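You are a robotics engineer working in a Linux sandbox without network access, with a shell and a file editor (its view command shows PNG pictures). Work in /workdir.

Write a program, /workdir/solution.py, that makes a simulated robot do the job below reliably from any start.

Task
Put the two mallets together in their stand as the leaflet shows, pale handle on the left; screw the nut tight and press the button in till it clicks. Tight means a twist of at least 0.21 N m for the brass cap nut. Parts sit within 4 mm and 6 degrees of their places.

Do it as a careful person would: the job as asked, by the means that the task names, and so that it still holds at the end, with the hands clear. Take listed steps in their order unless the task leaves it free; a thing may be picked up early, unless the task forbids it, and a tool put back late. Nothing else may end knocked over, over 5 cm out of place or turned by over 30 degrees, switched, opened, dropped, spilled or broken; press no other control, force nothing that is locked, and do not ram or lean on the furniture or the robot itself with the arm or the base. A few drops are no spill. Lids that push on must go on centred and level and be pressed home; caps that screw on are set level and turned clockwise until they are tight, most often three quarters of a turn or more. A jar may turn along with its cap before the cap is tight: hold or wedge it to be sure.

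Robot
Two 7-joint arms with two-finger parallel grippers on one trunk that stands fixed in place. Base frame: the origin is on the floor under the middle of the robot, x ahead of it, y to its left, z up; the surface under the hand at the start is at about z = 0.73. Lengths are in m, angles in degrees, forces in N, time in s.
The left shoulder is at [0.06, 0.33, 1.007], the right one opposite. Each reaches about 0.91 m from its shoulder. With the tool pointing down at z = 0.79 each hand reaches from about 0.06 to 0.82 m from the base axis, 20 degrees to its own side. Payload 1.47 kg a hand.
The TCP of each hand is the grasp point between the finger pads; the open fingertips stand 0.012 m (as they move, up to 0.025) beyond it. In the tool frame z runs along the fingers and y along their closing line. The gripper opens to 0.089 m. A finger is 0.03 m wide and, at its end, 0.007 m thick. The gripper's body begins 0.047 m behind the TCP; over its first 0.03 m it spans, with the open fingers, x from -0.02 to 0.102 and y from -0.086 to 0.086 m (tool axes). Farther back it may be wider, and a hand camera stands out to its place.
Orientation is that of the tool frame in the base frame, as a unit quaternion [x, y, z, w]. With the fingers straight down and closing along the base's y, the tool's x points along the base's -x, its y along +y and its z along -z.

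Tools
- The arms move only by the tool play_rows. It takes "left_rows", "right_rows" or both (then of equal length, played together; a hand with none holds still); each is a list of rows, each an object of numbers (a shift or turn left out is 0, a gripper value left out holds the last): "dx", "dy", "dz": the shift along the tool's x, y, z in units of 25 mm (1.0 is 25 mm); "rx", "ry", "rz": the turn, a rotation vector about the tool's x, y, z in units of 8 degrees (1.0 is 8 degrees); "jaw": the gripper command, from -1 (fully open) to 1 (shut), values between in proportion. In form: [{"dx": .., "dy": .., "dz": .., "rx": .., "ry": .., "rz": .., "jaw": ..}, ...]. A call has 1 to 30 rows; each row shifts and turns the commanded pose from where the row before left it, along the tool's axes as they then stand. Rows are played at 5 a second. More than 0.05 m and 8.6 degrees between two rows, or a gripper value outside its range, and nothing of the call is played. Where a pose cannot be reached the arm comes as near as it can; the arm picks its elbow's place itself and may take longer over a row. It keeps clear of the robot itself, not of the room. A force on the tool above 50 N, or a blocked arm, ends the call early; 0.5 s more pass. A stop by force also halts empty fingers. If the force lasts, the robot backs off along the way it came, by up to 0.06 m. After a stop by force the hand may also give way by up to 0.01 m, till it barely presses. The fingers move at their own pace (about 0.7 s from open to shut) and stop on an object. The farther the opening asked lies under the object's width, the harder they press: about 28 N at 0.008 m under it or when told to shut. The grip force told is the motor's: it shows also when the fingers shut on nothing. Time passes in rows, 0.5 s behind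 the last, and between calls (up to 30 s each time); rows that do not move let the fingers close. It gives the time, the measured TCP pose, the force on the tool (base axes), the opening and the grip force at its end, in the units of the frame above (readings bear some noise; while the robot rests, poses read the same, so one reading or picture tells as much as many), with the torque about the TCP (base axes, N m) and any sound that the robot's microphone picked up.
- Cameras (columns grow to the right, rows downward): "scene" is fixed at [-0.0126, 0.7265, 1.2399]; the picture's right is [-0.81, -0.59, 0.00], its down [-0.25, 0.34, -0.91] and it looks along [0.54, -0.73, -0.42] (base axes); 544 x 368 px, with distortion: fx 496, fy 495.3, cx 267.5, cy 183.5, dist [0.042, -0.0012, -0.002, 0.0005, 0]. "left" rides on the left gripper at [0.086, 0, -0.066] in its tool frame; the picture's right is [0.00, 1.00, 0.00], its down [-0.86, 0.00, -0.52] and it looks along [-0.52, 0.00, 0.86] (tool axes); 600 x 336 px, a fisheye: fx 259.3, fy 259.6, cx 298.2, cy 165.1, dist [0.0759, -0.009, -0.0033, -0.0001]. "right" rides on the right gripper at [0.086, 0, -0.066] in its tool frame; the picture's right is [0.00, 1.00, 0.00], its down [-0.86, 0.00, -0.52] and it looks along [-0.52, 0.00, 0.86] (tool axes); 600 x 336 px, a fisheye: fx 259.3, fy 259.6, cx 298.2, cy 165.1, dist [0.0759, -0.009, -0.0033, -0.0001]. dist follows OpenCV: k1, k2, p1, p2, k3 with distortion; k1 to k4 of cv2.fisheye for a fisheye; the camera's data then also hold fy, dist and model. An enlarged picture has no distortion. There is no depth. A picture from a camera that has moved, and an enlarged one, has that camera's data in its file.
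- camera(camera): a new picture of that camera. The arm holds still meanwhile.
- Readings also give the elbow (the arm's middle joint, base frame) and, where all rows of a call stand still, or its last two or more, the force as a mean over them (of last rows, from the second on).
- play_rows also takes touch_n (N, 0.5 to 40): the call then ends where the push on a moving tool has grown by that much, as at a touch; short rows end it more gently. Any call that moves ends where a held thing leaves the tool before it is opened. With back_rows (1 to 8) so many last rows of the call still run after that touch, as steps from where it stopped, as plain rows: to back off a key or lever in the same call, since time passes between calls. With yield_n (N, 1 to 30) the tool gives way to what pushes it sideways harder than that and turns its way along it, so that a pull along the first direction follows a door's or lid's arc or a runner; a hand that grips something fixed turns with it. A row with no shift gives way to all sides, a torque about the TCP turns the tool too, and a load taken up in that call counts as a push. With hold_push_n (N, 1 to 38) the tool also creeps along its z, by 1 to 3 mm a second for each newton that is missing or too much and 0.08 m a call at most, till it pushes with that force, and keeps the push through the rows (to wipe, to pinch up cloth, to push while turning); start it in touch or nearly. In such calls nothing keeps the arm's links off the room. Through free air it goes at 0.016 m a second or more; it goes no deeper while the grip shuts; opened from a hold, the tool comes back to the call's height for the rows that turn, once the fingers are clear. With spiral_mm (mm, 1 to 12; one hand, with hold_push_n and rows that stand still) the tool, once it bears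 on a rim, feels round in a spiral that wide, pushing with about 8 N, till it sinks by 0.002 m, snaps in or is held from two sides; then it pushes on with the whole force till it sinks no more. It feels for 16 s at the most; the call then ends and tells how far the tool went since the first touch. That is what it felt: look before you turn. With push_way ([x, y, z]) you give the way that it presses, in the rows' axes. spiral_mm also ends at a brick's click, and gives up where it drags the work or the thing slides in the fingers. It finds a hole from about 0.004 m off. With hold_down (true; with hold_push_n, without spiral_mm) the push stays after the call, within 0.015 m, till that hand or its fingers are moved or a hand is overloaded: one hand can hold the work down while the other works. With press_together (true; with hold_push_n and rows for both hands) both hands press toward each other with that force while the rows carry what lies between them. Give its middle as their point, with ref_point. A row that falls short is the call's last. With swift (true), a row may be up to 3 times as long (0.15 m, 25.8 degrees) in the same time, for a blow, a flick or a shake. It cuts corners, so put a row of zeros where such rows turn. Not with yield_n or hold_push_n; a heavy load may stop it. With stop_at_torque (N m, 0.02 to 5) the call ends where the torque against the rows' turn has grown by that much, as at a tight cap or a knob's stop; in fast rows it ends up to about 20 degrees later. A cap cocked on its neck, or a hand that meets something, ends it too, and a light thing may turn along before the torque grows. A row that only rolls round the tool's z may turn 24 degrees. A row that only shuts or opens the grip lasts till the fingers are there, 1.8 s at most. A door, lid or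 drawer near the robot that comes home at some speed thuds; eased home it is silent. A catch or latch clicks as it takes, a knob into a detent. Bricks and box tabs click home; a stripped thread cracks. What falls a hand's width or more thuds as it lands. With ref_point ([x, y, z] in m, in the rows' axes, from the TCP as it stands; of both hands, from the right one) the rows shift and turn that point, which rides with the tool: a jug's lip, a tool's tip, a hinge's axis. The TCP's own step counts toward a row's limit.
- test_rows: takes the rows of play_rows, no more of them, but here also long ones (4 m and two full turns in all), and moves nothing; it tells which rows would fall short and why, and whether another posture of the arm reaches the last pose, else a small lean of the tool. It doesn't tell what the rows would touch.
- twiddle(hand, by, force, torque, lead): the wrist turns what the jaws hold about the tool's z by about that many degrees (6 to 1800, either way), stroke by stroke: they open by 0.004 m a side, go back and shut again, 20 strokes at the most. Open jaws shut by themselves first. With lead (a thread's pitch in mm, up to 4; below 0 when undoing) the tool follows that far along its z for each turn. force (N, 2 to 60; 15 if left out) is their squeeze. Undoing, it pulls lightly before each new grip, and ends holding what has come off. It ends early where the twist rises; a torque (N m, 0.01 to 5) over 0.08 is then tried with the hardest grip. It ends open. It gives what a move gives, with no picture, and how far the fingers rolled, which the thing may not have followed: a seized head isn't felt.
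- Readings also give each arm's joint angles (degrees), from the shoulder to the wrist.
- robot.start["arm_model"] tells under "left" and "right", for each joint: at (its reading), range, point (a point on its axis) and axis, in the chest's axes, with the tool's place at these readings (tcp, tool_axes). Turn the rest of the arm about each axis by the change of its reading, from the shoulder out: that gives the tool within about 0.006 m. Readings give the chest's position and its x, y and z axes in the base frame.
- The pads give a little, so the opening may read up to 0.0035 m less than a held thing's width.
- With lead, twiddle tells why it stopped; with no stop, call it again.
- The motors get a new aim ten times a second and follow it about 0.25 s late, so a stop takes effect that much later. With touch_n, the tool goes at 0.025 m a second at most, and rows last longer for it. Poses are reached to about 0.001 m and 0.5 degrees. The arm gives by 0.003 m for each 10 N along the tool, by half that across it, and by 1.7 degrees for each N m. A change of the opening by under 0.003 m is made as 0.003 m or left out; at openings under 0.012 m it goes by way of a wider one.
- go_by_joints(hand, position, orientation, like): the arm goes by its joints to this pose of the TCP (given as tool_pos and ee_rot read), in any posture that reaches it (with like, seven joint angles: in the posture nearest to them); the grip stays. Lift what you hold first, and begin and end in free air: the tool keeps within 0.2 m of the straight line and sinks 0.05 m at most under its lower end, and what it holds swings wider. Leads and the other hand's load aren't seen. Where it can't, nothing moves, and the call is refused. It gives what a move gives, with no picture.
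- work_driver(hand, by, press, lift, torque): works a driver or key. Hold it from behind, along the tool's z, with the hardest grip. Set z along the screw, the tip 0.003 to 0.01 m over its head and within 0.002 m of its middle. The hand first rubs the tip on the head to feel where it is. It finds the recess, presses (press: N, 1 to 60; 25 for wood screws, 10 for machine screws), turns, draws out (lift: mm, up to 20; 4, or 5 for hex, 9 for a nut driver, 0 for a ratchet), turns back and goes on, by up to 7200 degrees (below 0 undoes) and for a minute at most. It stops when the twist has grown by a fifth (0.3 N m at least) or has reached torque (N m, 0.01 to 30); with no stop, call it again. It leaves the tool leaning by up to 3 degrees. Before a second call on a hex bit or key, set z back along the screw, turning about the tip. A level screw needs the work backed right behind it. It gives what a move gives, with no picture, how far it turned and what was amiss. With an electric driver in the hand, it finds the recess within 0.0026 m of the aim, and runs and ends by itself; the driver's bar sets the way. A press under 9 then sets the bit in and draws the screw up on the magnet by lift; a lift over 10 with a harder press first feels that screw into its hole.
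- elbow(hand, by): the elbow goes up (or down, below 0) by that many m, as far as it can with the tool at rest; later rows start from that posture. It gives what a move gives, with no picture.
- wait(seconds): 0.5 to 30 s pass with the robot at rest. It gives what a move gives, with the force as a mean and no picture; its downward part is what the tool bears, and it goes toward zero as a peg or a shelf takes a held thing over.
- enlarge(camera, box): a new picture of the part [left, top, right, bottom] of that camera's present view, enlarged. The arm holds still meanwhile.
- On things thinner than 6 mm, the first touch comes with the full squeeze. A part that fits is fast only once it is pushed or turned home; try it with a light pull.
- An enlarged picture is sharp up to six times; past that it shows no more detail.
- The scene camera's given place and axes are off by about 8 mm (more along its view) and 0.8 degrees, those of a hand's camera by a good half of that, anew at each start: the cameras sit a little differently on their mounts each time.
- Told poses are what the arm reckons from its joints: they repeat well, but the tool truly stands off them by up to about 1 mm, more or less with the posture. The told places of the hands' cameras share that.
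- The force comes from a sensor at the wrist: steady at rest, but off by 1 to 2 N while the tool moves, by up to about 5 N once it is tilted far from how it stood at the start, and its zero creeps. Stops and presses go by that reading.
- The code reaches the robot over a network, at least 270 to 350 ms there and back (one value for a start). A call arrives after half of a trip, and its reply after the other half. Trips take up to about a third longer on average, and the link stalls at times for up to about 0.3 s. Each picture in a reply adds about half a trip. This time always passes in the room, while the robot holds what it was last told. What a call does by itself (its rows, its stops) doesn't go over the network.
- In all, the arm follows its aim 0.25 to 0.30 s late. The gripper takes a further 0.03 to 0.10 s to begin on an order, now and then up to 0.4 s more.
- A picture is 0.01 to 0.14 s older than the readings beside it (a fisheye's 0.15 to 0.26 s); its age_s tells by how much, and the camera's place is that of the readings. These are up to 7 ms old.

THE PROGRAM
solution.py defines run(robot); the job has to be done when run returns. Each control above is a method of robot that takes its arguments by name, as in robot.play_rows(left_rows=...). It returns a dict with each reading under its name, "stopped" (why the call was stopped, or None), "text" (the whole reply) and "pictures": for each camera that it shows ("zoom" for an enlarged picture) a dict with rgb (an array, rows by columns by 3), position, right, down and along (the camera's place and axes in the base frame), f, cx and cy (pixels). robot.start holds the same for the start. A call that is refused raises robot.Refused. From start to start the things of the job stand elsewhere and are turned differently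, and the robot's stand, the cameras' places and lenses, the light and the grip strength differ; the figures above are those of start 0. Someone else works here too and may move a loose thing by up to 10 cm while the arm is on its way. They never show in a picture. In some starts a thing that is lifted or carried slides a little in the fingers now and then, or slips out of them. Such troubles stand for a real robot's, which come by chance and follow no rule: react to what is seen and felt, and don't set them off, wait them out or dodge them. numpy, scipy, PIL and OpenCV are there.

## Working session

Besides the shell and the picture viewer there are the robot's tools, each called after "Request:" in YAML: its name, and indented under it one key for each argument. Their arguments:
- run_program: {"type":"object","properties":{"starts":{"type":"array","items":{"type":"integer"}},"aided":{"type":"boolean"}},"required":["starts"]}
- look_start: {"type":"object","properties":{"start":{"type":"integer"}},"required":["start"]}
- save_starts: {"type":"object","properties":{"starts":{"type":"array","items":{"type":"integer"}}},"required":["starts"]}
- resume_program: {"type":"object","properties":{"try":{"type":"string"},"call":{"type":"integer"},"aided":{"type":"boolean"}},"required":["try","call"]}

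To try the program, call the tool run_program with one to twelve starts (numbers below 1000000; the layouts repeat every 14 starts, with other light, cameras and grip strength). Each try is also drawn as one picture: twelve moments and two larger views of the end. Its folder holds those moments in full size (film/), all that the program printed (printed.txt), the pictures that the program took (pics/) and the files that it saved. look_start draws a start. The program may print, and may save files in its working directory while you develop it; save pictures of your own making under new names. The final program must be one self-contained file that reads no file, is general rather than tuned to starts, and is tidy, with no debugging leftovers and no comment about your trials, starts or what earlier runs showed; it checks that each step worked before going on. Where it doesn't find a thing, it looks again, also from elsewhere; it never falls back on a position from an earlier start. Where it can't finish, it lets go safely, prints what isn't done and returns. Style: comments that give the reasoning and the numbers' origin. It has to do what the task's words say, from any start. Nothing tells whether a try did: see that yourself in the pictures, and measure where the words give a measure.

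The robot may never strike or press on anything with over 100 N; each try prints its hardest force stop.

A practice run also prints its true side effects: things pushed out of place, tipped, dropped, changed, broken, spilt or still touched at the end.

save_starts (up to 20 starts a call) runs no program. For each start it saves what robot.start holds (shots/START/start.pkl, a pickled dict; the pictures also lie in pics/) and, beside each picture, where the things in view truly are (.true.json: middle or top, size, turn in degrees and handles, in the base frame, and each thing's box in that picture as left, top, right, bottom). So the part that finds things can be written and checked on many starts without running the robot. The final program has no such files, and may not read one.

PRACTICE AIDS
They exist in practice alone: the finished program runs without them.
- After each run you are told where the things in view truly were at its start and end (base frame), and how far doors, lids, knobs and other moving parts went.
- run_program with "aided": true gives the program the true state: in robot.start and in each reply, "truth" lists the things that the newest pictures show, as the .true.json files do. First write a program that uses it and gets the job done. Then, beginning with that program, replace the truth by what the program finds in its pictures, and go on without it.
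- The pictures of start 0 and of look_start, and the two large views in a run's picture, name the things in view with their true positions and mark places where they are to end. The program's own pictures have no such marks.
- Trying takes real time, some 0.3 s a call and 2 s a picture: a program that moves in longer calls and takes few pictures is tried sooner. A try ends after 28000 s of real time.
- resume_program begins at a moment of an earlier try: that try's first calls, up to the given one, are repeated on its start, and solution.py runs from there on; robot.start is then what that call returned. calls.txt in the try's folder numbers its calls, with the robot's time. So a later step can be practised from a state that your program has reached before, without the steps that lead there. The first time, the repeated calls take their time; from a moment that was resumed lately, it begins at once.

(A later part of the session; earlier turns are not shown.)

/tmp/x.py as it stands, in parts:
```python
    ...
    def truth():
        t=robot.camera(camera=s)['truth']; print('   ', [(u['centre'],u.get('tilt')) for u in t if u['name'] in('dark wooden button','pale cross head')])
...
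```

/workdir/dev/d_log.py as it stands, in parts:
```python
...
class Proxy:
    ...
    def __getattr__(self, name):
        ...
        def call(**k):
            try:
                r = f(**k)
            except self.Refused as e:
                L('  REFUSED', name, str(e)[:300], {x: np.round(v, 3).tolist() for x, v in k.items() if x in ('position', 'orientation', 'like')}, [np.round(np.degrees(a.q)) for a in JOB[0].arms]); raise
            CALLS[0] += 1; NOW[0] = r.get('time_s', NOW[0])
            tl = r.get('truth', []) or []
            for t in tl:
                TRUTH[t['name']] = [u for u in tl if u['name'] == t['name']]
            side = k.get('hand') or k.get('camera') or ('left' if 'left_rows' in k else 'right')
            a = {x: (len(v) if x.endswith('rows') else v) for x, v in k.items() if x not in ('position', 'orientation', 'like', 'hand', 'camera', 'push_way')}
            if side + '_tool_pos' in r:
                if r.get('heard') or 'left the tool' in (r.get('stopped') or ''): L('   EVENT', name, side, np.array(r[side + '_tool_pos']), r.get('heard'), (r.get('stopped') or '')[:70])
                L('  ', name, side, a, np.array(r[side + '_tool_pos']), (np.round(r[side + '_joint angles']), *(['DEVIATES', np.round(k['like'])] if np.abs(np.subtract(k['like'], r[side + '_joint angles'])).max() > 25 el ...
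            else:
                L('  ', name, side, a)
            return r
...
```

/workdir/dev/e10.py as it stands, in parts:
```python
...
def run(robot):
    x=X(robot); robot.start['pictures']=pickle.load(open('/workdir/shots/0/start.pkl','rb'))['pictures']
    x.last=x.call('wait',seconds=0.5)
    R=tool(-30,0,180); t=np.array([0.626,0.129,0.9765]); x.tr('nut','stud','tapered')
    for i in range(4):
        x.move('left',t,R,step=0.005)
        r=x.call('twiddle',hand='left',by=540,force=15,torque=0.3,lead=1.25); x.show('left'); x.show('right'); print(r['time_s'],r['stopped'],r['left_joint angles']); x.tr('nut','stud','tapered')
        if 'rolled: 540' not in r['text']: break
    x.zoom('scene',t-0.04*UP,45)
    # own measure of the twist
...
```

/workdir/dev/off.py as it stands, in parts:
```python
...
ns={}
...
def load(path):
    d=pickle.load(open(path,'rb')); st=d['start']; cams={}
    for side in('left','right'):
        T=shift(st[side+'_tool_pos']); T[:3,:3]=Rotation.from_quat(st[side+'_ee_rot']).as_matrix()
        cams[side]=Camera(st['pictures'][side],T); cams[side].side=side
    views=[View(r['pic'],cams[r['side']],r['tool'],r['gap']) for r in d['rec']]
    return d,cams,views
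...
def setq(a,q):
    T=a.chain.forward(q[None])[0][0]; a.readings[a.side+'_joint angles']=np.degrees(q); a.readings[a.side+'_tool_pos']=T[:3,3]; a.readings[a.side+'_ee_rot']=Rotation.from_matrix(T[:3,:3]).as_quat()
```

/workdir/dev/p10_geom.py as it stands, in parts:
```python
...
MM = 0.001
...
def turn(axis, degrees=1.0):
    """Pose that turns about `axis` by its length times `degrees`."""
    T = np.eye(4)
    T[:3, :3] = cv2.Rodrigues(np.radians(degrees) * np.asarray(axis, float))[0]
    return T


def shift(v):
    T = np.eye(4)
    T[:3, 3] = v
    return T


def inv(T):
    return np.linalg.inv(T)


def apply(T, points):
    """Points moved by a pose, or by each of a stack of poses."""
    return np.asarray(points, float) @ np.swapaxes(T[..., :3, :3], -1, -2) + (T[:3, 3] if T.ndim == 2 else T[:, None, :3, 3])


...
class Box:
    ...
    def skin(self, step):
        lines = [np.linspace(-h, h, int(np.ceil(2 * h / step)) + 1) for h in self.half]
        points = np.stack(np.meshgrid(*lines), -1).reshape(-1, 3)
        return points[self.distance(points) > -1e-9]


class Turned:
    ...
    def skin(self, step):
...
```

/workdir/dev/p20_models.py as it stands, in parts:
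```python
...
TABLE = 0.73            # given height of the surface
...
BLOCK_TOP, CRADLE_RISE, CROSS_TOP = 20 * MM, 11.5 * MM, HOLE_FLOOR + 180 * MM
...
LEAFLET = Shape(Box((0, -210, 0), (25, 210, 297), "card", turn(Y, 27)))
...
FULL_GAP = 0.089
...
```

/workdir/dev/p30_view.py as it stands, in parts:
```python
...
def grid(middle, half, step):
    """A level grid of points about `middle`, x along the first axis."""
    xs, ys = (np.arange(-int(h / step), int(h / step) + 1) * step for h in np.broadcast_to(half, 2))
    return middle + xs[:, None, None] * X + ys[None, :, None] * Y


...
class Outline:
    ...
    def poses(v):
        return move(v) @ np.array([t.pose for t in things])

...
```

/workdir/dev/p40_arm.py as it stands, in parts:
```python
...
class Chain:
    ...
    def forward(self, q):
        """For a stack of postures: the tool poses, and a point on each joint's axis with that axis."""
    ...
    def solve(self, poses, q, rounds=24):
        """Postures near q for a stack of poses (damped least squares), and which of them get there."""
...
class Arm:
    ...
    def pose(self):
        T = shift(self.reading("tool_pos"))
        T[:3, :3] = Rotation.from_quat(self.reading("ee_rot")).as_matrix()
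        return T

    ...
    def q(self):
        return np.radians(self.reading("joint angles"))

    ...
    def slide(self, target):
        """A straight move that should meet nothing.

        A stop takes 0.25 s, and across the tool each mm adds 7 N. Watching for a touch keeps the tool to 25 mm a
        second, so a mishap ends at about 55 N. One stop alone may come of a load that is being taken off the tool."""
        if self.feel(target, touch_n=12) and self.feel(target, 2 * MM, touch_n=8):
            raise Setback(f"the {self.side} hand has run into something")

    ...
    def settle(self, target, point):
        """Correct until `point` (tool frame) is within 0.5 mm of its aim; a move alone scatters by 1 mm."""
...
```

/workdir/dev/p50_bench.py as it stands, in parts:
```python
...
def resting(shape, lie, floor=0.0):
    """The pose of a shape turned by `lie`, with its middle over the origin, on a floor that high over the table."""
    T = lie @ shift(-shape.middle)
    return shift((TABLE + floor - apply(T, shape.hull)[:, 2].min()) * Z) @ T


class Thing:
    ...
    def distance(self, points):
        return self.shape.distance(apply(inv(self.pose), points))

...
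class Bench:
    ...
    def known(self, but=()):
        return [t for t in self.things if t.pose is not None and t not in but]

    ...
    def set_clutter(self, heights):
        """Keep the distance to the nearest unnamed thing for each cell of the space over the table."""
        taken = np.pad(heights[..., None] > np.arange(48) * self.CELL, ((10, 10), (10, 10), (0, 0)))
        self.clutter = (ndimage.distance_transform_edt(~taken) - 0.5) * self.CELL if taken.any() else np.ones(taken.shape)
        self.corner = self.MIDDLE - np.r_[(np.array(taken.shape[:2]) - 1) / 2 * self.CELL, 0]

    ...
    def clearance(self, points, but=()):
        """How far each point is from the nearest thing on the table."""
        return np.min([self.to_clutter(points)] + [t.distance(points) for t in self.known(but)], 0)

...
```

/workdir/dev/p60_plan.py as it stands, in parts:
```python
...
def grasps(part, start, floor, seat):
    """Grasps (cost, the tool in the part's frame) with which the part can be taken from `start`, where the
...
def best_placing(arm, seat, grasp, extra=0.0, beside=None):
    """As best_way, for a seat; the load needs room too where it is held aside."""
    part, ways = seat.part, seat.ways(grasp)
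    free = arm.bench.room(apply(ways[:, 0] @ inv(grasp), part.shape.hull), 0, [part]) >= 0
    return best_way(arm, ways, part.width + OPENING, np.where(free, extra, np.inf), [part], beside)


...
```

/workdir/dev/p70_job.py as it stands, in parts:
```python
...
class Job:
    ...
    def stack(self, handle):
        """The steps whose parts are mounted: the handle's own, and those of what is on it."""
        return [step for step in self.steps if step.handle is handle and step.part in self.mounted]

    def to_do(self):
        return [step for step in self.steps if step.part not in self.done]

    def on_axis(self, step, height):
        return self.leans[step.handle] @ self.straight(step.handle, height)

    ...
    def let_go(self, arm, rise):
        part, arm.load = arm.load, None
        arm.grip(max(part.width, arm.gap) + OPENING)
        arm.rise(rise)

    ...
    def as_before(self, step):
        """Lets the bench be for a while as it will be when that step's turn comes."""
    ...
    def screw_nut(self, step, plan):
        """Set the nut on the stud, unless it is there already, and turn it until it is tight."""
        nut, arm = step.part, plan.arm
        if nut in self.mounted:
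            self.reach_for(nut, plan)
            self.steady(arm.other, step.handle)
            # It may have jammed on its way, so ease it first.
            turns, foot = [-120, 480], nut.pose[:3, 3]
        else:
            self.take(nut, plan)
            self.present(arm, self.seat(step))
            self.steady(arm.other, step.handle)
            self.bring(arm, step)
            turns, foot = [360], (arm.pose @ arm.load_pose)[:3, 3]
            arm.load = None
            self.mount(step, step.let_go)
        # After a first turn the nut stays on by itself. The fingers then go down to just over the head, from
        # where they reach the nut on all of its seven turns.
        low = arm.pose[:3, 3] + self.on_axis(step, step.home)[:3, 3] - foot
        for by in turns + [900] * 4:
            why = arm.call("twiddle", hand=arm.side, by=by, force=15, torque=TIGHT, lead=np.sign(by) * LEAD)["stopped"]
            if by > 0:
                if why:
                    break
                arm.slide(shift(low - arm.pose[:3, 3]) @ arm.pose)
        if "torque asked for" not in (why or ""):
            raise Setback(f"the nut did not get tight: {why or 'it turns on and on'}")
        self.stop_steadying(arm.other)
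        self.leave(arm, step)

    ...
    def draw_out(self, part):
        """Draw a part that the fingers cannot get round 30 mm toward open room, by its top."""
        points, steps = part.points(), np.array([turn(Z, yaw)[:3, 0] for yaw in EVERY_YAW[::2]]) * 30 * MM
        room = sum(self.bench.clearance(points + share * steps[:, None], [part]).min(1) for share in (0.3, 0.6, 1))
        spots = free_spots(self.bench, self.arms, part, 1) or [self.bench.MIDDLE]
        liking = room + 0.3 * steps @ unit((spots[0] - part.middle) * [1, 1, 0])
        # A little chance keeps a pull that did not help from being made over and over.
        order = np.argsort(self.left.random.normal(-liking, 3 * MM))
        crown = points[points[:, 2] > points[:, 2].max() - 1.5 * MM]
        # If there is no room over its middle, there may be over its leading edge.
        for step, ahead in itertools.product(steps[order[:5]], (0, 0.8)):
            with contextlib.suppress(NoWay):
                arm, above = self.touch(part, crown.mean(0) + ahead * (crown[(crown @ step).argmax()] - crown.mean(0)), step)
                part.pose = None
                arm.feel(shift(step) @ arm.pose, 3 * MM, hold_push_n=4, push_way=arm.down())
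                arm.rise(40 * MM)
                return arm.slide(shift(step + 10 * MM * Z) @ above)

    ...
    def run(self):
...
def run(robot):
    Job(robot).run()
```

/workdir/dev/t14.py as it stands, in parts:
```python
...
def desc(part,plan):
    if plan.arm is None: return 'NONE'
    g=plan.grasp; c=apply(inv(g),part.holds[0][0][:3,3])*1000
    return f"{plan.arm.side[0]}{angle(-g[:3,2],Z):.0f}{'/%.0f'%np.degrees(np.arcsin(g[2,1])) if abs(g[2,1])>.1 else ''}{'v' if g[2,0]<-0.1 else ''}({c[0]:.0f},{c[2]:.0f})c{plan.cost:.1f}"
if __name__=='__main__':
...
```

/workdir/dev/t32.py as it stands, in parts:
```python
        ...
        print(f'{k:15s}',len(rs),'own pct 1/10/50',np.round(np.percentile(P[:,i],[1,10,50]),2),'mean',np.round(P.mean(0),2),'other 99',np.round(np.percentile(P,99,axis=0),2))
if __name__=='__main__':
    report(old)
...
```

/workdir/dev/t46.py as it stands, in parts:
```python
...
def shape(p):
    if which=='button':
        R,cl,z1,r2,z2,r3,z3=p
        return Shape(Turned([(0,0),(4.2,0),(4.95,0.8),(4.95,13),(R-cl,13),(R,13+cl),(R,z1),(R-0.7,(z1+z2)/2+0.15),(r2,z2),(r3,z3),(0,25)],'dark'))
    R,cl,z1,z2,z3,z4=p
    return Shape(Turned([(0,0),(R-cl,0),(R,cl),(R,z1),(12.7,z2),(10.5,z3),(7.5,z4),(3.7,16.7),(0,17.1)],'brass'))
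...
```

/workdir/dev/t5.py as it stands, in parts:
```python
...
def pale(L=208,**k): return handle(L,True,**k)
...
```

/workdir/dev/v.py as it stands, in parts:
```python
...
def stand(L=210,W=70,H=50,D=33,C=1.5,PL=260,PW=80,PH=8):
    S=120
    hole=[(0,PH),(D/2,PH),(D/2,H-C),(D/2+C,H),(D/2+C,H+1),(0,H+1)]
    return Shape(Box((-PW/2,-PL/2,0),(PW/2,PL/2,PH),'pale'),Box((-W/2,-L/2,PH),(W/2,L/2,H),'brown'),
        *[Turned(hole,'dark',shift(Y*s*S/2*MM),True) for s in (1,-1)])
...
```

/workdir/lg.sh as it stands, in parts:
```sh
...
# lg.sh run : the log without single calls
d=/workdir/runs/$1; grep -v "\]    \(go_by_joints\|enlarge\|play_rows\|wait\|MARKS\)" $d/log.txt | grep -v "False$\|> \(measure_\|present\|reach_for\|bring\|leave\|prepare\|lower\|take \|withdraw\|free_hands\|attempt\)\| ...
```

```bash
cd /workdir/dev; cat > dry.py <<'EOF'
# kinematic dry run on random layouts: dry.py first last [spread]
from off import *
import traceback
ST=pickle.load(open('/workdir/shots/0/start.pkl','rb'))
def sample(seed, wide=0.0):
    r=np.random.default_rng(seed); U=lambda a,b:r.uniform(a-wide,b+wide)
    s=np.array([r.choice([.575,.625,.675,.725]),r.choice([.02,.07,.12,.17]),0]); b=Bench(); T={}
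    def put(things):
        for t,p in things:
            P=apply(p,t.shape.skin(6*MM))
            if P[:,0].min()<s[0]-0.235 or any(o.distance(P).min()<(8*MM) for o in b.known()): return False
        for t,p in things: t.pose=p
        return True
    b.stand.pose=shift(s+TABLE*Z)
    off=apply(np.eye(4),LEAFLET.middle)*[1,1,0]
    while not put([(b.leaflet,shift(s+[r.uniform(.12,.235),U(-.1,.12),TABLE])@turn(Z,r.uniform(-7,7))@shift(-off))]): pass
    while True:
        F=shift(s+[U(-.11,.02),U(.15,.26),0])@turn(Z,r.uniform(-35,35))
        p=F@resting(b.pale.shape,turn(Y,90),CRADLE_RISE); q=shift(F[:3,1]*0.07)@p
        if put([(b.pale,p),(b.brown,q),(b.cradles[b.pale],p),(b.cradles[b.brown],q)]): break
    while True:
        F=shift(s+[U(-.175,-.02),U(-.33,-.155),0])@turn(Z,r.uniform(65,115)); at=lambda x,part:(part,F@shift(x*X)@resting(part.shape,np.eye(4),BLOCK_TOP))
        if put([(b.block,F@shift(TABLE*Z)),at(.072,b.ferrules[0]),at(.022,b.ferrules[1]),at(-.025,b.nut)]): break
    for part in(b.head,b.cross,b.button):
        while not put([(part,shift(s+[U(-.2,.14),U(-.46,.04),0])@turn(Z,r.uniform(0,360)*bool(part.period))@resting(part.shape,np.eye(4)))]): pass
    return [t.pose for t in b.things]
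class Fake:
    class Refused(Exception): pass
    def __init__(s): s.start=ST; s.r={k:v for k,v in ST.items() if k.startswith(('left_','right_'))}; s.n=0; s.tw=0
    def arm(s,h): return s.job.left if h=='left' else s.job.right
    def set(s,h,q,T): s.r.update({h+'_tool_pos':T[:3,3],h+'_ee_rot':Rotation.from_matrix(T[:3,:3]).as_quat(),h+'_joint angles':np.degrees(q)})
    def go_by_joints(s,hand,position,orientation,like):
        s.n+=1; s.r.update({hand+'_tool_pos':position,hand+'_ee_rot':orientation,hand+'_joint angles':like}); return dict(s.r,stopped=None)
    def wait(s,**k): return dict(s.r,stopped=None)
    def twiddle(s,hand,**k):
        s.tw+=1; s.r[hand+'_finger_gap']=0.044; return dict(s.r,stopped='torque asked for' if s.tw%3==0 else None)
    def play_rows(s,left_rows=None,right_rows=None,**o):
        h='left' if left_rows else 'right'; a=s.arm(h); T,q=a.pose,a.q; s.n+=1
        for row in left_rows or right_rows:
            if 'jaw' in row:
                g=(1-row['jaw'])/2*FULL_GAP; tip=apply(T,np.array([(x,0,z) for x in(-.015,-.008,0,.008,.015) for z in(-.01,0,.01,.022)]))
                near=[p for p in s.job.bench.parts if p.pose is not None and p.distance(tip).min()<1*MM]
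                s.r[h+'_finger_gap']=max(g,min(near,key=lambda p:p.distance(tip).min()).width) if near and g<1e-4 else g
            elif row:
                D=shift(np.array([row['dx'],row['dy'],row['dz']])*.025); D[:3,:3]=Rotation.from_rotvec(np.radians(8*np.array([row['rx'],row['ry'],row['rz']]))).as_matrix(); T=T@D
                lo,hi=a.chain.low,a.chain.high; a.chain.low,a.chain.high=lo-.1,hi+.1
                q1,ok=a.chain.solve(T[None],q[None],10); q=q1[0]; a.chain.low,a.chain.high=lo,hi
                if not ok[0]: T=a.chain.forward(q1)[0][0]
        s.set(h,q,T); return dict(s.r,stopped='touch' if o.get('touch_n')==2.5 else None,heard='snap' if o.get('hold_push_n')==15 else None)
def dry(poses,verbose=False):
    R=Fake(); job=Job(R); R.job=job; b=job.bench; truth=dict(zip(b.things,poses)); s=poses[0][:3,3]; notes=[]
    for a in job.arms: a.photo=lambda *k:None; a.camera.table_hue=np.zeros(2)
    def find(thing,*a): thing.pose=truth[thing]
    b.find=find; b.find_leaflet=lambda v:find(b.leaflet); b.calibrate=lambda *a:truth[b.stand].copy()
    def find_parts(parts,views,fallen):
        for t in [*parts,b.block]: find(t)
        if job.stocks==1:
            for c in b.cradles.values(): find(c)
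    b.find_parts=find_parts
    def map_clutter(v):
        c=grid(b.MIDDLE,b.HALF,b.CELL); d=c-s; junk=(d[...,1]<-.565)&(d[...,0]>-.18); b.set_clutter(junk*.03)
        b.bare=(d[...,0]>-.235)&(d[...,0]<.3)&(d[...,1]<.42)&~junk&(b.clearance(c+3*MM*Z)>6*MM)
    b.map_clutter=map_clutter; b.examine=lambda part,v,pose,*a:(1.5,pose); job.measure_load=lambda a:True
    def measure_stack(arm,handle):
        for st in job.stack(handle): st.part.pose=job.on_axis(st,st.home if st.part is not b.button or job.clicked else st.let_go)
        return True
    job.measure_stack=measure_stack
    def lower(arm,goal,start,beyond):
        tool=goal@inv(arm.load_pose); arm.slide(shift(start*Z)@tool); arm.settle(shift(start*Z)@tool,arm.load_pose[:3,3]); arm.slide(tool); arm.settle(tool,np.zeros(3)); return 0.0
    job.lower=lower
    pd=job.put_down
    def put_down(arm,spot): pd(arm,spot); truth[spot.part]=spot.part.pose; notes.append('moved '+spot.part.name)
    job.put_down=put_down
    ph=job.put_here
    def put_here(arm):
        part=arm.load; P=arm.pose@arm.load_pose; truth[part]=shift((TABLE-apply(P,part.shape.hull)[:,2].min())*Z)@P; job.let_go(arm,0.05)
    job.put_here=put_here
    do=job.draw_out
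    def draw_out(part):
        t=job.touch; P=part.pose; got=[]
        def touch(part,spot,onward,*a): r=t(part,spot,onward,*a); got.append(onward); return r
        job.touch=touch; do(part); job.touch=t; truth[part]=shift(got[0])@P if got else P; notes.append(f'drew {part.name} {bool(got)}')
    job.draw_out=draw_out
    tk=job.take
    def take(part,plan): tk(part,plan); notes.append(f'{plan.cost:.1f}')
    job.take=take
    ns['print']=lambda m:notes.append(m)
    ns['TRIES']=5; t=time.process_time()
    try: job.run()
    except Exception: notes.append(traceback.format_exc()[-500:])
    return not job.to_do(),notes,R.n,time.process_time()-t,job
if __name__=='__main__':
    for seed in range(int(sys.argv[1]),int(sys.argv[2])):
        P=sample(seed,float(sys.argv[3]) if len(sys.argv)>3 else 0); ok,notes,n,t,job=dry(P)
        print(seed,'OK ' if ok else 'FAIL',P[0][:2,3],n,f'{t:.0f}s',' '.join(x for x in notes if not x.startswith('Both')),flush=True)
EOF
OMP_NUM_THREADS=1 timeout 560 python3 dry.py 0 4
```

```text
0 OK  [0.725 0.12 ] 188 78s 1.9 1.7 3.5 2.5 1.3 2.1 moved cap nut 4.7 3.8 2.7
1 OK  [0.625 0.12 ] 174 61s 1.6 1.6 3.6 2.2 0.4 1.9 2.2 1.6
2 FAIL [0.725 0.07 ] 164 248s 1.5 3.9 3.6 2.6 1.1 drew cap nut True Setback: no arm could take the cap nut as it lay. Setback: no arm could take the cap nut as it lay. Setback: no arm could take the cap nut as it lay. Setback: no arm could take the cap nut as it lay. Setback: no arm could take the cap nut as it lay. Not done: cap nut, cross head, button.
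```

```bash
cd /workdir/dev; (OMP_NUM_THREADS=1 nohup python3 dry.py 3 40 > /tmp/dryA.txt 2>&1 &) ; cat > t49.py <<'EOF'
from dry import *
R=Fake(); job=Job(R); R.job=job; b=job.bench; P=sample(2)
b.set_clutter(np.zeros(b.bare.shape))
for t,p in zip(b.things,P): t.pose=p
for sx in (.675,.725,.75,.775):
  for sy in (-0.08,-0.03,.02,.07,.12,.17,.22):
    d=shift(np.array([sx,sy,0])-P[0][:3,3]*[1,1,0])
    for t,p in zip(b.things,P): t.pose=d@p
    st=job.steps[5]
    with job.as_before(st):
        seat=job.seat(st); G=grasps(b.nut,b.nut.pose,TABLE+BLOCK_TOP,seat)
        print(sx,sy,[[round(c+best_placing(a,seat,g)[0],1) for c,g in G[::2]] for a in job.arms],flush=True)
EOF
OMP_NUM_THREADS=1 timeout 560 python3 t49.py | sed 's/np.float64//g'; free -m
```

```text
0.675 -0.08 [[(inf), (inf), (inf), (inf)], [(inf), (inf), (7.2), (11.8)]]
0.675 -0.03 [[(inf), (inf), (6.8), (11.7)], [(inf), (inf), (inf), (inf)]]
0.675 0.02 [[(2.5), (3.5), (6.3), (11.5)], [(inf), (inf), (inf), (inf)]]
0.675 0.07 [[(2.1), (3.3), (6.2), (11.4)], [(inf), (inf), (inf), (inf)]]
0.675 0.12 [[(1.9), (3.2), (6.2), (11.4)], [(inf), (inf), (inf), (inf)]]
0.675 0.17 [[(1.9), (3.2), (6.2), (11.4)], [(inf), (inf), (inf), (inf)]]
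0.675 0.22 [[(1.9), (3.2), (6.2), (11.4)], [(inf), (inf), (inf), (inf)]]
0.725 -0.08 [[(inf), (inf), (inf), (inf)], [(inf), (inf), (inf), (inf)]]
0.725 -0.03 [[(inf), (inf), (inf), (inf)], [(inf), (inf), (inf), (inf)]]
0.725 0.02 [[(inf), (inf), (inf), (inf)], [(inf), (inf), (inf), (inf)]]
0.725 0.07 [[(inf), (inf), (inf), (12.0)], [(inf), (inf), (inf), (inf)]]
0.725 0.12 [[(inf), (4.5), (6.7), (11.7)], [(inf), (inf), (inf), (inf)]]
0.725 0.17 [[(3.4), (3.8), (6.5), (11.6)], [(inf), (inf), (inf), (inf)]]
0.725 0.22 [[(2.7), (3.6), (6.4), (11.5)], [(inf), (inf), (inf), (inf)]]
0.75 -0.08 [[(inf), (inf), (inf), (inf)], [(inf), (inf), (inf), (inf)]]
0.75 -0.03 [[(inf), (inf), (inf), (inf)], [(inf), (inf), (inf), (inf)]]
0.75 0.02 [[(inf), (inf), (inf), (inf)], [(inf), (inf), (inf), (inf)]]
0.75 0.07 [[(inf), (inf), (inf), (inf)], [(inf), (inf), (inf), (inf)]]
0.75 0.12 [[(inf), (inf), (inf), (inf)], [(inf), (inf), (inf), (inf)]]
0.75 0.17 [[(inf), (inf), (inf), (12.2)], [(inf), (inf), (inf), (inf)]]
0.75 0.22 [[(inf), (inf), (7.5), (11.9)], [(inf), (inf), (inf), (inf)]]
0.775 -0.08 [[(inf), (inf), (inf), (inf)], [(inf), (inf), (inf), (inf)]]
0.775 -0.03 [[(inf), (inf), (inf), (inf)], [(inf), (inf), (inf), (inf)]]
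0.775 0.02 [[(inf), (inf), (inf), (inf)], [(inf), (inf), (inf), (inf)]]
0.775 0.07 [[(inf), (inf), (inf), (inf)], [(inf), (inf), (inf), (inf)]]
0.775 0.12 [[(inf), (inf), (inf), (inf)], [(inf), (inf), (inf), (inf)]]
0.775 0.17 [[(inf), (inf), (inf), (inf)], [(inf), (inf), (inf), (inf)]]
0.775 0.22 [[(inf), (inf), (inf), (inf)], [(inf), (inf), (inf), (inf)]]
               total        used        free      shared  buff/cache   available
Mem:            3984         431        3268          13         530        3553
Swap:              0           0           0
```

```bash
cat /tmp/dryA.txt | tail -60; ps aux | grep dry.py | head; ls /workdir/dev; wc -l /workdir/dev/p*.py
```

```text
agent    12231  0.0  0.0   4320  2688 ?        S    02:17   0:00 grep dry.py
c1.py
c2.py
cache
calib.py
d_drop.py
d_log.py
d_rec.py
d_res.py
d_skew.py
dry.py
e1.py
e10.py
e2.py
e3.py
e4.py
e5.py
e6.py
e7.py
e8.py
e9.py
f1.py
fake.py
g1.py
lay.py
mkres.py
mount0.pkl
off.py
old
p05_head.py
p10_geom.py
p20_models.py
p30_view.py
p40_arm.py
p50_bench.py
p60_plan.py
p70_job.py
s1.py
s2.py
sub.py
t1.py
t10.py
t11.py
t12.py
t13.py
t14.py
t15.py
t2.py
t20.py
t21.py
t22.py
t23.py
t24.py
t25.py
t26.py
t27.py
t28.py
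t29.py
t3.py
t30.py
t31.py
t32.py
t33.py
t34.py
t35.py
t36.py
t37.py
t38.py
t4.py
t40.py
t41.py
t42.py
t43.py
t44.py
t45.py
t46.py
t47.py
t48.py
t49.py
t5.py
t6.py
v.py
x_go.py
xlib.py
    11 /workdir/dev/p05_head.py
   211 /workdir/dev/p10_geom.py
    88 /workdir/dev/p20_models.py
   274 /workdir/dev/p30_view.py
   383 /workdir/dev/p40_arm.py
   335 /workdir/dev/p50_bench.py
   180 /workdir/dev/p60_plan.py
   628 /workdir/dev/p70_job.py
  2110 total
```

```bash
cd /workdir/dev; cat p05_head.py p10_geom.py p20_models.py
```

```text
"""Put two mallets together in their stand, as the leaflet shows.

The pale handle goes into the left hole and gets a ferrule, the dark head and the brass cap nut; the brown handle
goes into the right hole and gets a ferrule, the cross head and the button.

All things are found in the hand cameras' pictures: first by colour and silhouette, then to about 0.5 mm by fitting
a model of the thing to the picture's edges. The stand serves to calibrate both cameras. Each part is looked at again
before it is gripped, measured in the fingers, lowered by feel onto its handle as that handle really leans, and seen
in its place afterwards. When any of this fails, the hands are freed, the table is searched afresh, and the job goes
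on from the state that the pictures show.
"""
import contextlib
import functools
import itertools
from collections import Counter, namedtuple

import cv2
import numpy as np
from scipy import ndimage
from scipy.optimize import least_squares
from scipy.sparse.csgraph import shortest_path
from scipy.spatial import cKDTree
from scipy.spatial.transform import Rotation

# ---------------------------------------------------------------------------
# Geometry. A pose is a 4 x 4 matrix in the base frame; lengths are in metres.
# ---------------------------------------------------------------------------
MM = 0.001
X, Y, Z = np.eye(3)


def norm(v):
    return float(np.linalg.norm(v))


def unit(v):
    v = np.asarray(v, float)
    return v / np.maximum(np.linalg.norm(v, axis=-1, keepdims=True), 1e-12)


def turn(axis, degrees=1.0):
    """Pose that turns about `axis` by its length times `degrees`."""
    T = np.eye(4)
    T[:3, :3] = cv2.Rodrigues(np.radians(degrees) * np.asarray(axis, float))[0]
    return T


def shift(v):
    T = np.eye(4)
    T[:3, 3] = v
    return T


def inv(T):
    return np.linalg.inv(T)


def apply(T, points):
    """Points moved by a pose, or by each of a stack of poses."""
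    return np.asarray(points, float) @ np.swapaxes(T[..., :3, :3], -1, -2) + (T[:3, 3] if T.ndim == 2 else T[:, None, :3, 3])


def nudge(v):
    """Pose from three shifts (mm) and three turns (degrees)."""
    return shift(np.asarray(v[:3]) * MM) @ turn(v[3:6])


def rotvec(T):
    """The turn of a pose as a rotation vector in degrees."""
    return np.degrees(Rotation.from_matrix(T[:3, :3]).as_rotvec())


def angle(a, b):
    return float(np.degrees(np.arccos(np.clip(np.dot(unit(a), unit(b)), -1, 1))))


def heading(v):
    return float(np.degrees(np.arctan2(v[1], v[0])))


def wrap(degrees, period=360.0):
    return (degrees + period / 2) % period - period / 2


def align(a, b):
    """The smallest turn that takes direction a to direction b."""
    axis = np.cross(a, b)
    return turn(unit(axis) if norm(axis) > 1e-9 else X, angle(a, b))


def about(point, T):
    """The turn T made about `point` instead of the origin."""
    return shift(point) @ T @ shift(-np.asarray(point))


def yawed(pose, point, degrees):
    """The pose turned about the vertical through `point` of its own frame."""
    return about(apply(pose, point), turn(Z, degrees)) @ pose


def blend(A, B, s):
    """The pose a share s of the way from A to B: straight, and turning evenly."""
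    T = A @ turn(rotvec(inv(A) @ B), s)
    T[:3, 3] = A[:3, 3] + s * (B[:3, 3] - A[:3, 3])
    return T


# ---------------------------------------------------------------------------
# Shapes: boxes and turned bodies. They serve to predict edges in pictures and
# to keep the hands clear of things.
# ---------------------------------------------------------------------------
class Box:
    def __init__(self, low, high, stuff=None, frame=np.eye(4)):
        low, high = np.array(low) * MM, np.array(high) * MM
        self.frame, self.half = frame @ shift((low + high) / 2), (high - low) / 2
        self.back, self.stuff, self.hole = inv(self.frame), stuff, False

    def distance(self, p):
        """Signed distance from points in the box's own frame; negative inside."""
        d = np.abs(p) - self.half
        return np.linalg.norm(np.maximum(d, 0), axis=-1) + np.minimum(d.max(-1), 0)

    def edges(self, eye, step):
        for i in range(3):
            j, k = (i + 1) % 3, (i + 2) % 3
            n = max(2, int(2 * self.half[i] / step))
            for a, b in ((1, 1), (1, -1), (-1, 1), (-1, -1)):
                if a * eye[j] > self.half[j] or b * eye[k] > self.half[k]:
                    p = np.zeros((n, 3))
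                    p[:, i] = ((np.arange(n) + 0.5) / n * 2 - 1) * self.half[i]
                    p[:, j], p[:, k] = a * self.half[j], b * self.half[k]
                    yield p, np.tile(np.eye(3)[i], (n, 1))

    def skin(self, step):
        lines = [np.linspace(-h, h, int(np.ceil(2 * h / step)) + 1) for h in self.half]
        points = np.stack(np.meshgrid(*lines), -1).reshape(-1, 3)
        return points[self.distance(points) > -1e-9]


class Turned:
    """A body of revolution about z, from (radius, height) pairs that run from foot to top."""

    def __init__(self, profile, stuff=None, frame=np.eye(4), hole=False):
        self.r, self.z = np.array(profile, float).T * MM
        self.frame, self.back, self.stuff, self.hole = frame, inv(frame), stuff, hole
        self.normals = unit(np.c_[np.diff(self.z), -np.diff(self.r)]) * (-1 if hole else 1)

    def distance(self, p):
        rim = self.r > 0
        side = np.hypot(p[..., 0], p[..., 1]) - np.interp(p[..., 2], self.z[rim], self.r[rim])
        end = np.maximum(self.z[0] - p[..., 2], p[..., 2] - self.z[-1])
        return np.hypot(np.maximum(side, 0), np.maximum(end, 0)) + np.minimum(np.maximum(side, end), 0)

    def edges(self, eye, step):
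        rho, toward = np.hypot(eye[0], eye[1]) + 1e-9, np.arctan2(eye[1], eye[0])
        for i in range(1, len(self.r) - 1):
            # A circle shows where the profile has a corner, or where the surface turns out of sight.
            n = max(8, int(2 * np.pi * self.r[i] / step))
            phi = np.arange(n) * 2 * np.pi / n
            below, above = (m[0] * (rho * np.cos(phi - toward) - self.r[i]) + m[1] * (eye[2] - self.z[i]) > 0
                            for m in self.normals[i - 1:i + 1])
            corner = self.normals[i - 1] @ self.normals[i] < np.cos(np.radians(35))
            phi = phi[self.hole | (below != above) | (corner & below)]
            c, s = np.cos(phi), np.sin(phi)
            yield np.c_[self.r[i] * c, self.r[i] * s, self.z[i] + 0 * c], np.c_[-s, c, 0 * c]
        for i, (out, up) in enumerate(self.normals):
            # The two lines along which the line of sight grazes a cone.
            cosine = (self.r[i] - up * (eye[2] - self.z[i]) / out) / rho if out > 0.05 else 2
            if abs(cosine) < 1:
                for phi in toward + np.array([-1, 1]) * np.arccos(cosine):
                    a, b = (np.array([self.r[k] * np.cos(phi), self.r[k] * np.sin(phi), self.z[k]])
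                            for k in (i, i + 1))
                    n = max(1, round(norm(b - a) / step))
                    yield a + np.outer((np.arange(n) + 0.5) / n, b - a), np.tile(unit(b - a), (n, 1))

    def skin(self, step):
        run = np.r_[0, np.cumsum(np.hypot(np.diff(self.r), np.diff(self.z)))]
        corners = run[1:-1][(self.normals[1:] * self.normals[:-1]).sum(1) < np.cos(np.radians(35))]
        rings = []
        for s in np.r_[np.arange(0, run[-1], step), corners, run[-1]]:
            r, z = np.interp(s, run, self.r), np.interp(s, run, self.z)
            phi = np.linspace(0, 2 * np.pi, 4 * int(np.pi * r / 2 / step + 1), endpoint=False)
            rings.append(np.c_[r * np.cos(phi), r * np.sin(phi), z + 0 * phi])
        return np.vstack(rings)


class Shape:
    """The union of some bodies, less those that are holes."""

    def __init__(self, *bodies):
        self.bodies = bodies
        self.hull = self.skin(8 * MM)
        self.middle = (self.hull.min(0) + self.hull.max(0)) / 2
        self.radius = np.linalg.norm(self.hull - self.middle, axis=1).max()

    def distance(self, points, holes=False):
        d = np.min([b.distance(apply(b.back, points)) for b in self.bodies if not b.hole], axis=0)
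        for b in self.bodies:
            if b.hole and holes:
                d = np.maximum(d, -b.distance(apply(b.back, points)))
        return d

    def in_sight(self, points, eye):
        """Which points the shape does not hide from the eye itself."""
        along = np.geomspace(0.8 * MM, 2 * self.radius, 28)[:, None, None] * unit(eye - points)
        return self.distance(points + along, holes=True).min(0) > -0.15 * MM

    def edges(self, eye, step):
        """Visible edge points about `step` apart, with their tangents."""
        found = [(apply(b.frame, p), t @ b.frame[:3, :3].T)
                 for b in self.bodies for p, t in b.edges(apply(b.back, eye), step)]
        points, tangents = (np.vstack(a) for a in zip(*found))
        keep = (np.abs(self.distance(points, holes=True)) < 0.3 * MM) & self.in_sight(points, eye)
        return points[keep], tangents[keep]

    def skin(self, step, stuff=None):
        """Points about `step` apart on the outside of all bodies, or of those made of `stuff`."""
        points = np.vstack([apply(b.frame, b.skin(step)) for b in self.bodies if not b.hole and stuff in (None, b.stuff)])
        return points[self.distance(points, holes=True) < 0.5 * MM]


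Placed = namedtuple("Placed", "shape pose")


# ---------------------------------------------------------------------------
# The kit and the hand. Sizes are in mm, measured in enlarged pictures.
# ---------------------------------------------------------------------------
TABLE = 0.73            # given height of the surface
HOLE_FLOOR, STAND_TOP, HOLE_SPACING = 7.6 * MM, 50 * MM, 120 * MM
BLOCK_TOP, CRADLE_RISE, CROSS_TOP = 20 * MM, 11.5 * MM, HOLE_FLOOR + 180 * MM


def bore(radius, foot, top, chamfer, frame=np.eye(4)):
    """A hole from `foot` to `top`, with a chamfered mouth."""
    return Turned([(0, foot), (radius, foot), (radius, top - chamfer), (radius + chamfer, top),
                   (radius + chamfer, top + 1), (0, top + 1)], frame=frame, hole=True)


def handle(length, stuff):
    return Turned([(0, 0), (11, 0), (15.2, 2.1), (16, 5.6), (16, 48), (15.4, 60), (13.7, 72), (12.4, 82), (12.1, 89),
                   (12.6, 96), (13.9, 103.5), (16, 109.5), (16, 120), (11, 120), (11, length - 0.8),
                   (10.2, length), (0, length)], stuff)


def cheek(side):
    """One of the cross head's two round ends."""
    return Turned([(0, 19.8), (19, 19.8), (17.4, 23.5), (22.4, 32.5), (22.4, 49.2), (20.5, 53.1), (0, 53.1)],
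                  "pale", shift(23 * MM * Z) @ turn(Y, 90 * side))


STAND = Shape(Box((-35, -105, 7.6), (35, 105, 50), "brown"), Box((-39.8, -129.7, 0), (39.8, 129.7, 7.6), "pale"),
              *[bore(16.5, 7.6, 50, 1.8, shift(side * HOLE_SPACING / 2 * Y)) for side in (1, -1)])
# The leaflet's origin is the middle of its lower edge; it leans back along x, on a strut.
LEAFLET = Shape(Box((0, -210, 0), (25, 210, 297), "card", turn(Y, 27)))
LEAFLET_FOOT = Shape(Box((0, -210, 0), (2, 210, 50), "card", turn(Y, 27)))
LEAFLET_FACE = apply(turn(Y, 27), [(0, y * MM, z * MM) for y in range(-205, 210, 10) for z in range(5, 120, 10)])
# The wall behind the bench, the shelf on it with its load, and the shelf's brackets, all from the stand's foot
# and with 15 mm to spare.
WALL_AND_SHELF = [Box((345, -2000, 0), (900, 2000, 2000)), Box((60, -2000, 490), (400, -180, 620)),
                  Box((200, -2000, 390), (400, -280, 500))]
BLOCK = Shape(Box((-95, -30, 0), (95, 30, 20), "pale"))
# The half of the cradle that lies under one handle, in that handle's frame.
CRADLE = Shape(Box((5, -36, 20), (27, 36, 120)))
PALE_HANDLE = Shape(handle(208, "pale"), Turned([(0, 208), (3.9, 208), (3.9, 218), (0, 218)]))
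BROWN_HANDLE = Shape(handle(180, "brown"), bore(5.2, 165, 180, 0.8))
FERRULE = Shape(Turned([(0, 0), (15.2, 0), (16, 0.8), (16, 13.2), (15.2, 14), (0, 14)], "brass"), bore(11.2, -1, 14, 1))
DARK_HEAD = Shape(Turned([(0, 0), (20.8, 0), (22.8, 3), (27.5, 68.4), (26.5, 73), (20, 74.3), (12, 75), (0, 75)], "dark"),
                  bore(11.2, -1, 75, 0.8))
CROSS_HEAD = Shape(Box((-19.8, -23, 0), (19.8, 23, 46), "pale"), cheek(1), cheek(-1), bore(11.2, -1, 46, 0.8))
NUT = Shape(Turned([(0, 0), (14.4, 0), (15.1, 0.7), (15.1, 10.5), (12.7, 12.2), (10.5, 13.7), (7.5, 15.3), (3.7, 16.6),
                    (0, 17.1)], "brass"))
BUTTON = Shape(Turned([(0, 0), (4.2, 0), (5, 0.8), (5, 13), (13.5, 13), (14, 13.5), (14, 21), (13.3, 22.3), (11.5, 23.5),
                       (6.9, 24.6), (0, 25)], "dark"))

FULL_GAP = 0.089
EYE = np.array([0.086, 0, -0.066])      # the hand camera's given place in the tool frame
PAD = 16 * MM           # half the width of a finger


def fingertip(gap):
    """How far the tips stand beyond the TCP: they swing on 54.6 mm links, farthest out at a gap of 17 mm."""
    return 25.5 * MM - 54.6 * MM + np.sqrt((54.6 * MM) ** 2 - (gap / 2 - 8.5 * MM) ** 2)


def finger_bodies(gap):
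    """Each finger's tip, its pad and its three links, in the tool frame."""
    h, tip = gap / 2 / MM, fingertip(gap) / MM
    knuckle, elbow = np.array([0, h + 9, tip - 44]), np.array([0, 45 + 0.74 * h, -38 - 0.93 * h])
    links = ((knuckle, elbow, 16), (elbow, np.array([0, 35, -85]), 8), (knuckle, np.array([0, 15, -66]), 14))
    bodies = []
    for side in (np.eye(4), turn(Z, 180)):
        bodies += [Box((-16, h, tip - 9), (16, h + 7, tip), frame=side),
                   Box((-16, h, tip - 46), (16, h + 14, tip - 9), frame=side)]
        bodies += [Box((-width, -8, -5), (width, 8, norm(b - a) + 5), frame=side @ shift(a * MM) @ align(Z, b - a))
                   for a, b, width in links]
    return bodies


def palm_bodies():
    """The gripper's body, its flange, its plug box, the hand camera and the camera's bracket."""
    return [Box((-22, -50, -100), (22, 50, -46)), Box((-38, -50, -185), (38, 50, -100)),
            Box((-58, -20, -120), (-22, 20, -82)), Box((74, -18, -102), (110, 18, -66)),
            Box((30, -12, -135), (92, 12, -95))]


@functools.cache
def hand_skin(gap_mm):
    """Points on the hand, and how far off each is to be kept: the palm's are coarse, and its form less sure."""
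    fingers, palm = Shape(*finger_bodies(gap_mm * MM)).skin(9 * MM), Shape(*palm_bodies()).skin(18 * MM)
    return np.vstack([fingers, palm]), np.repeat([0, 4 * MM], [len(fingers), len(palm)])
```

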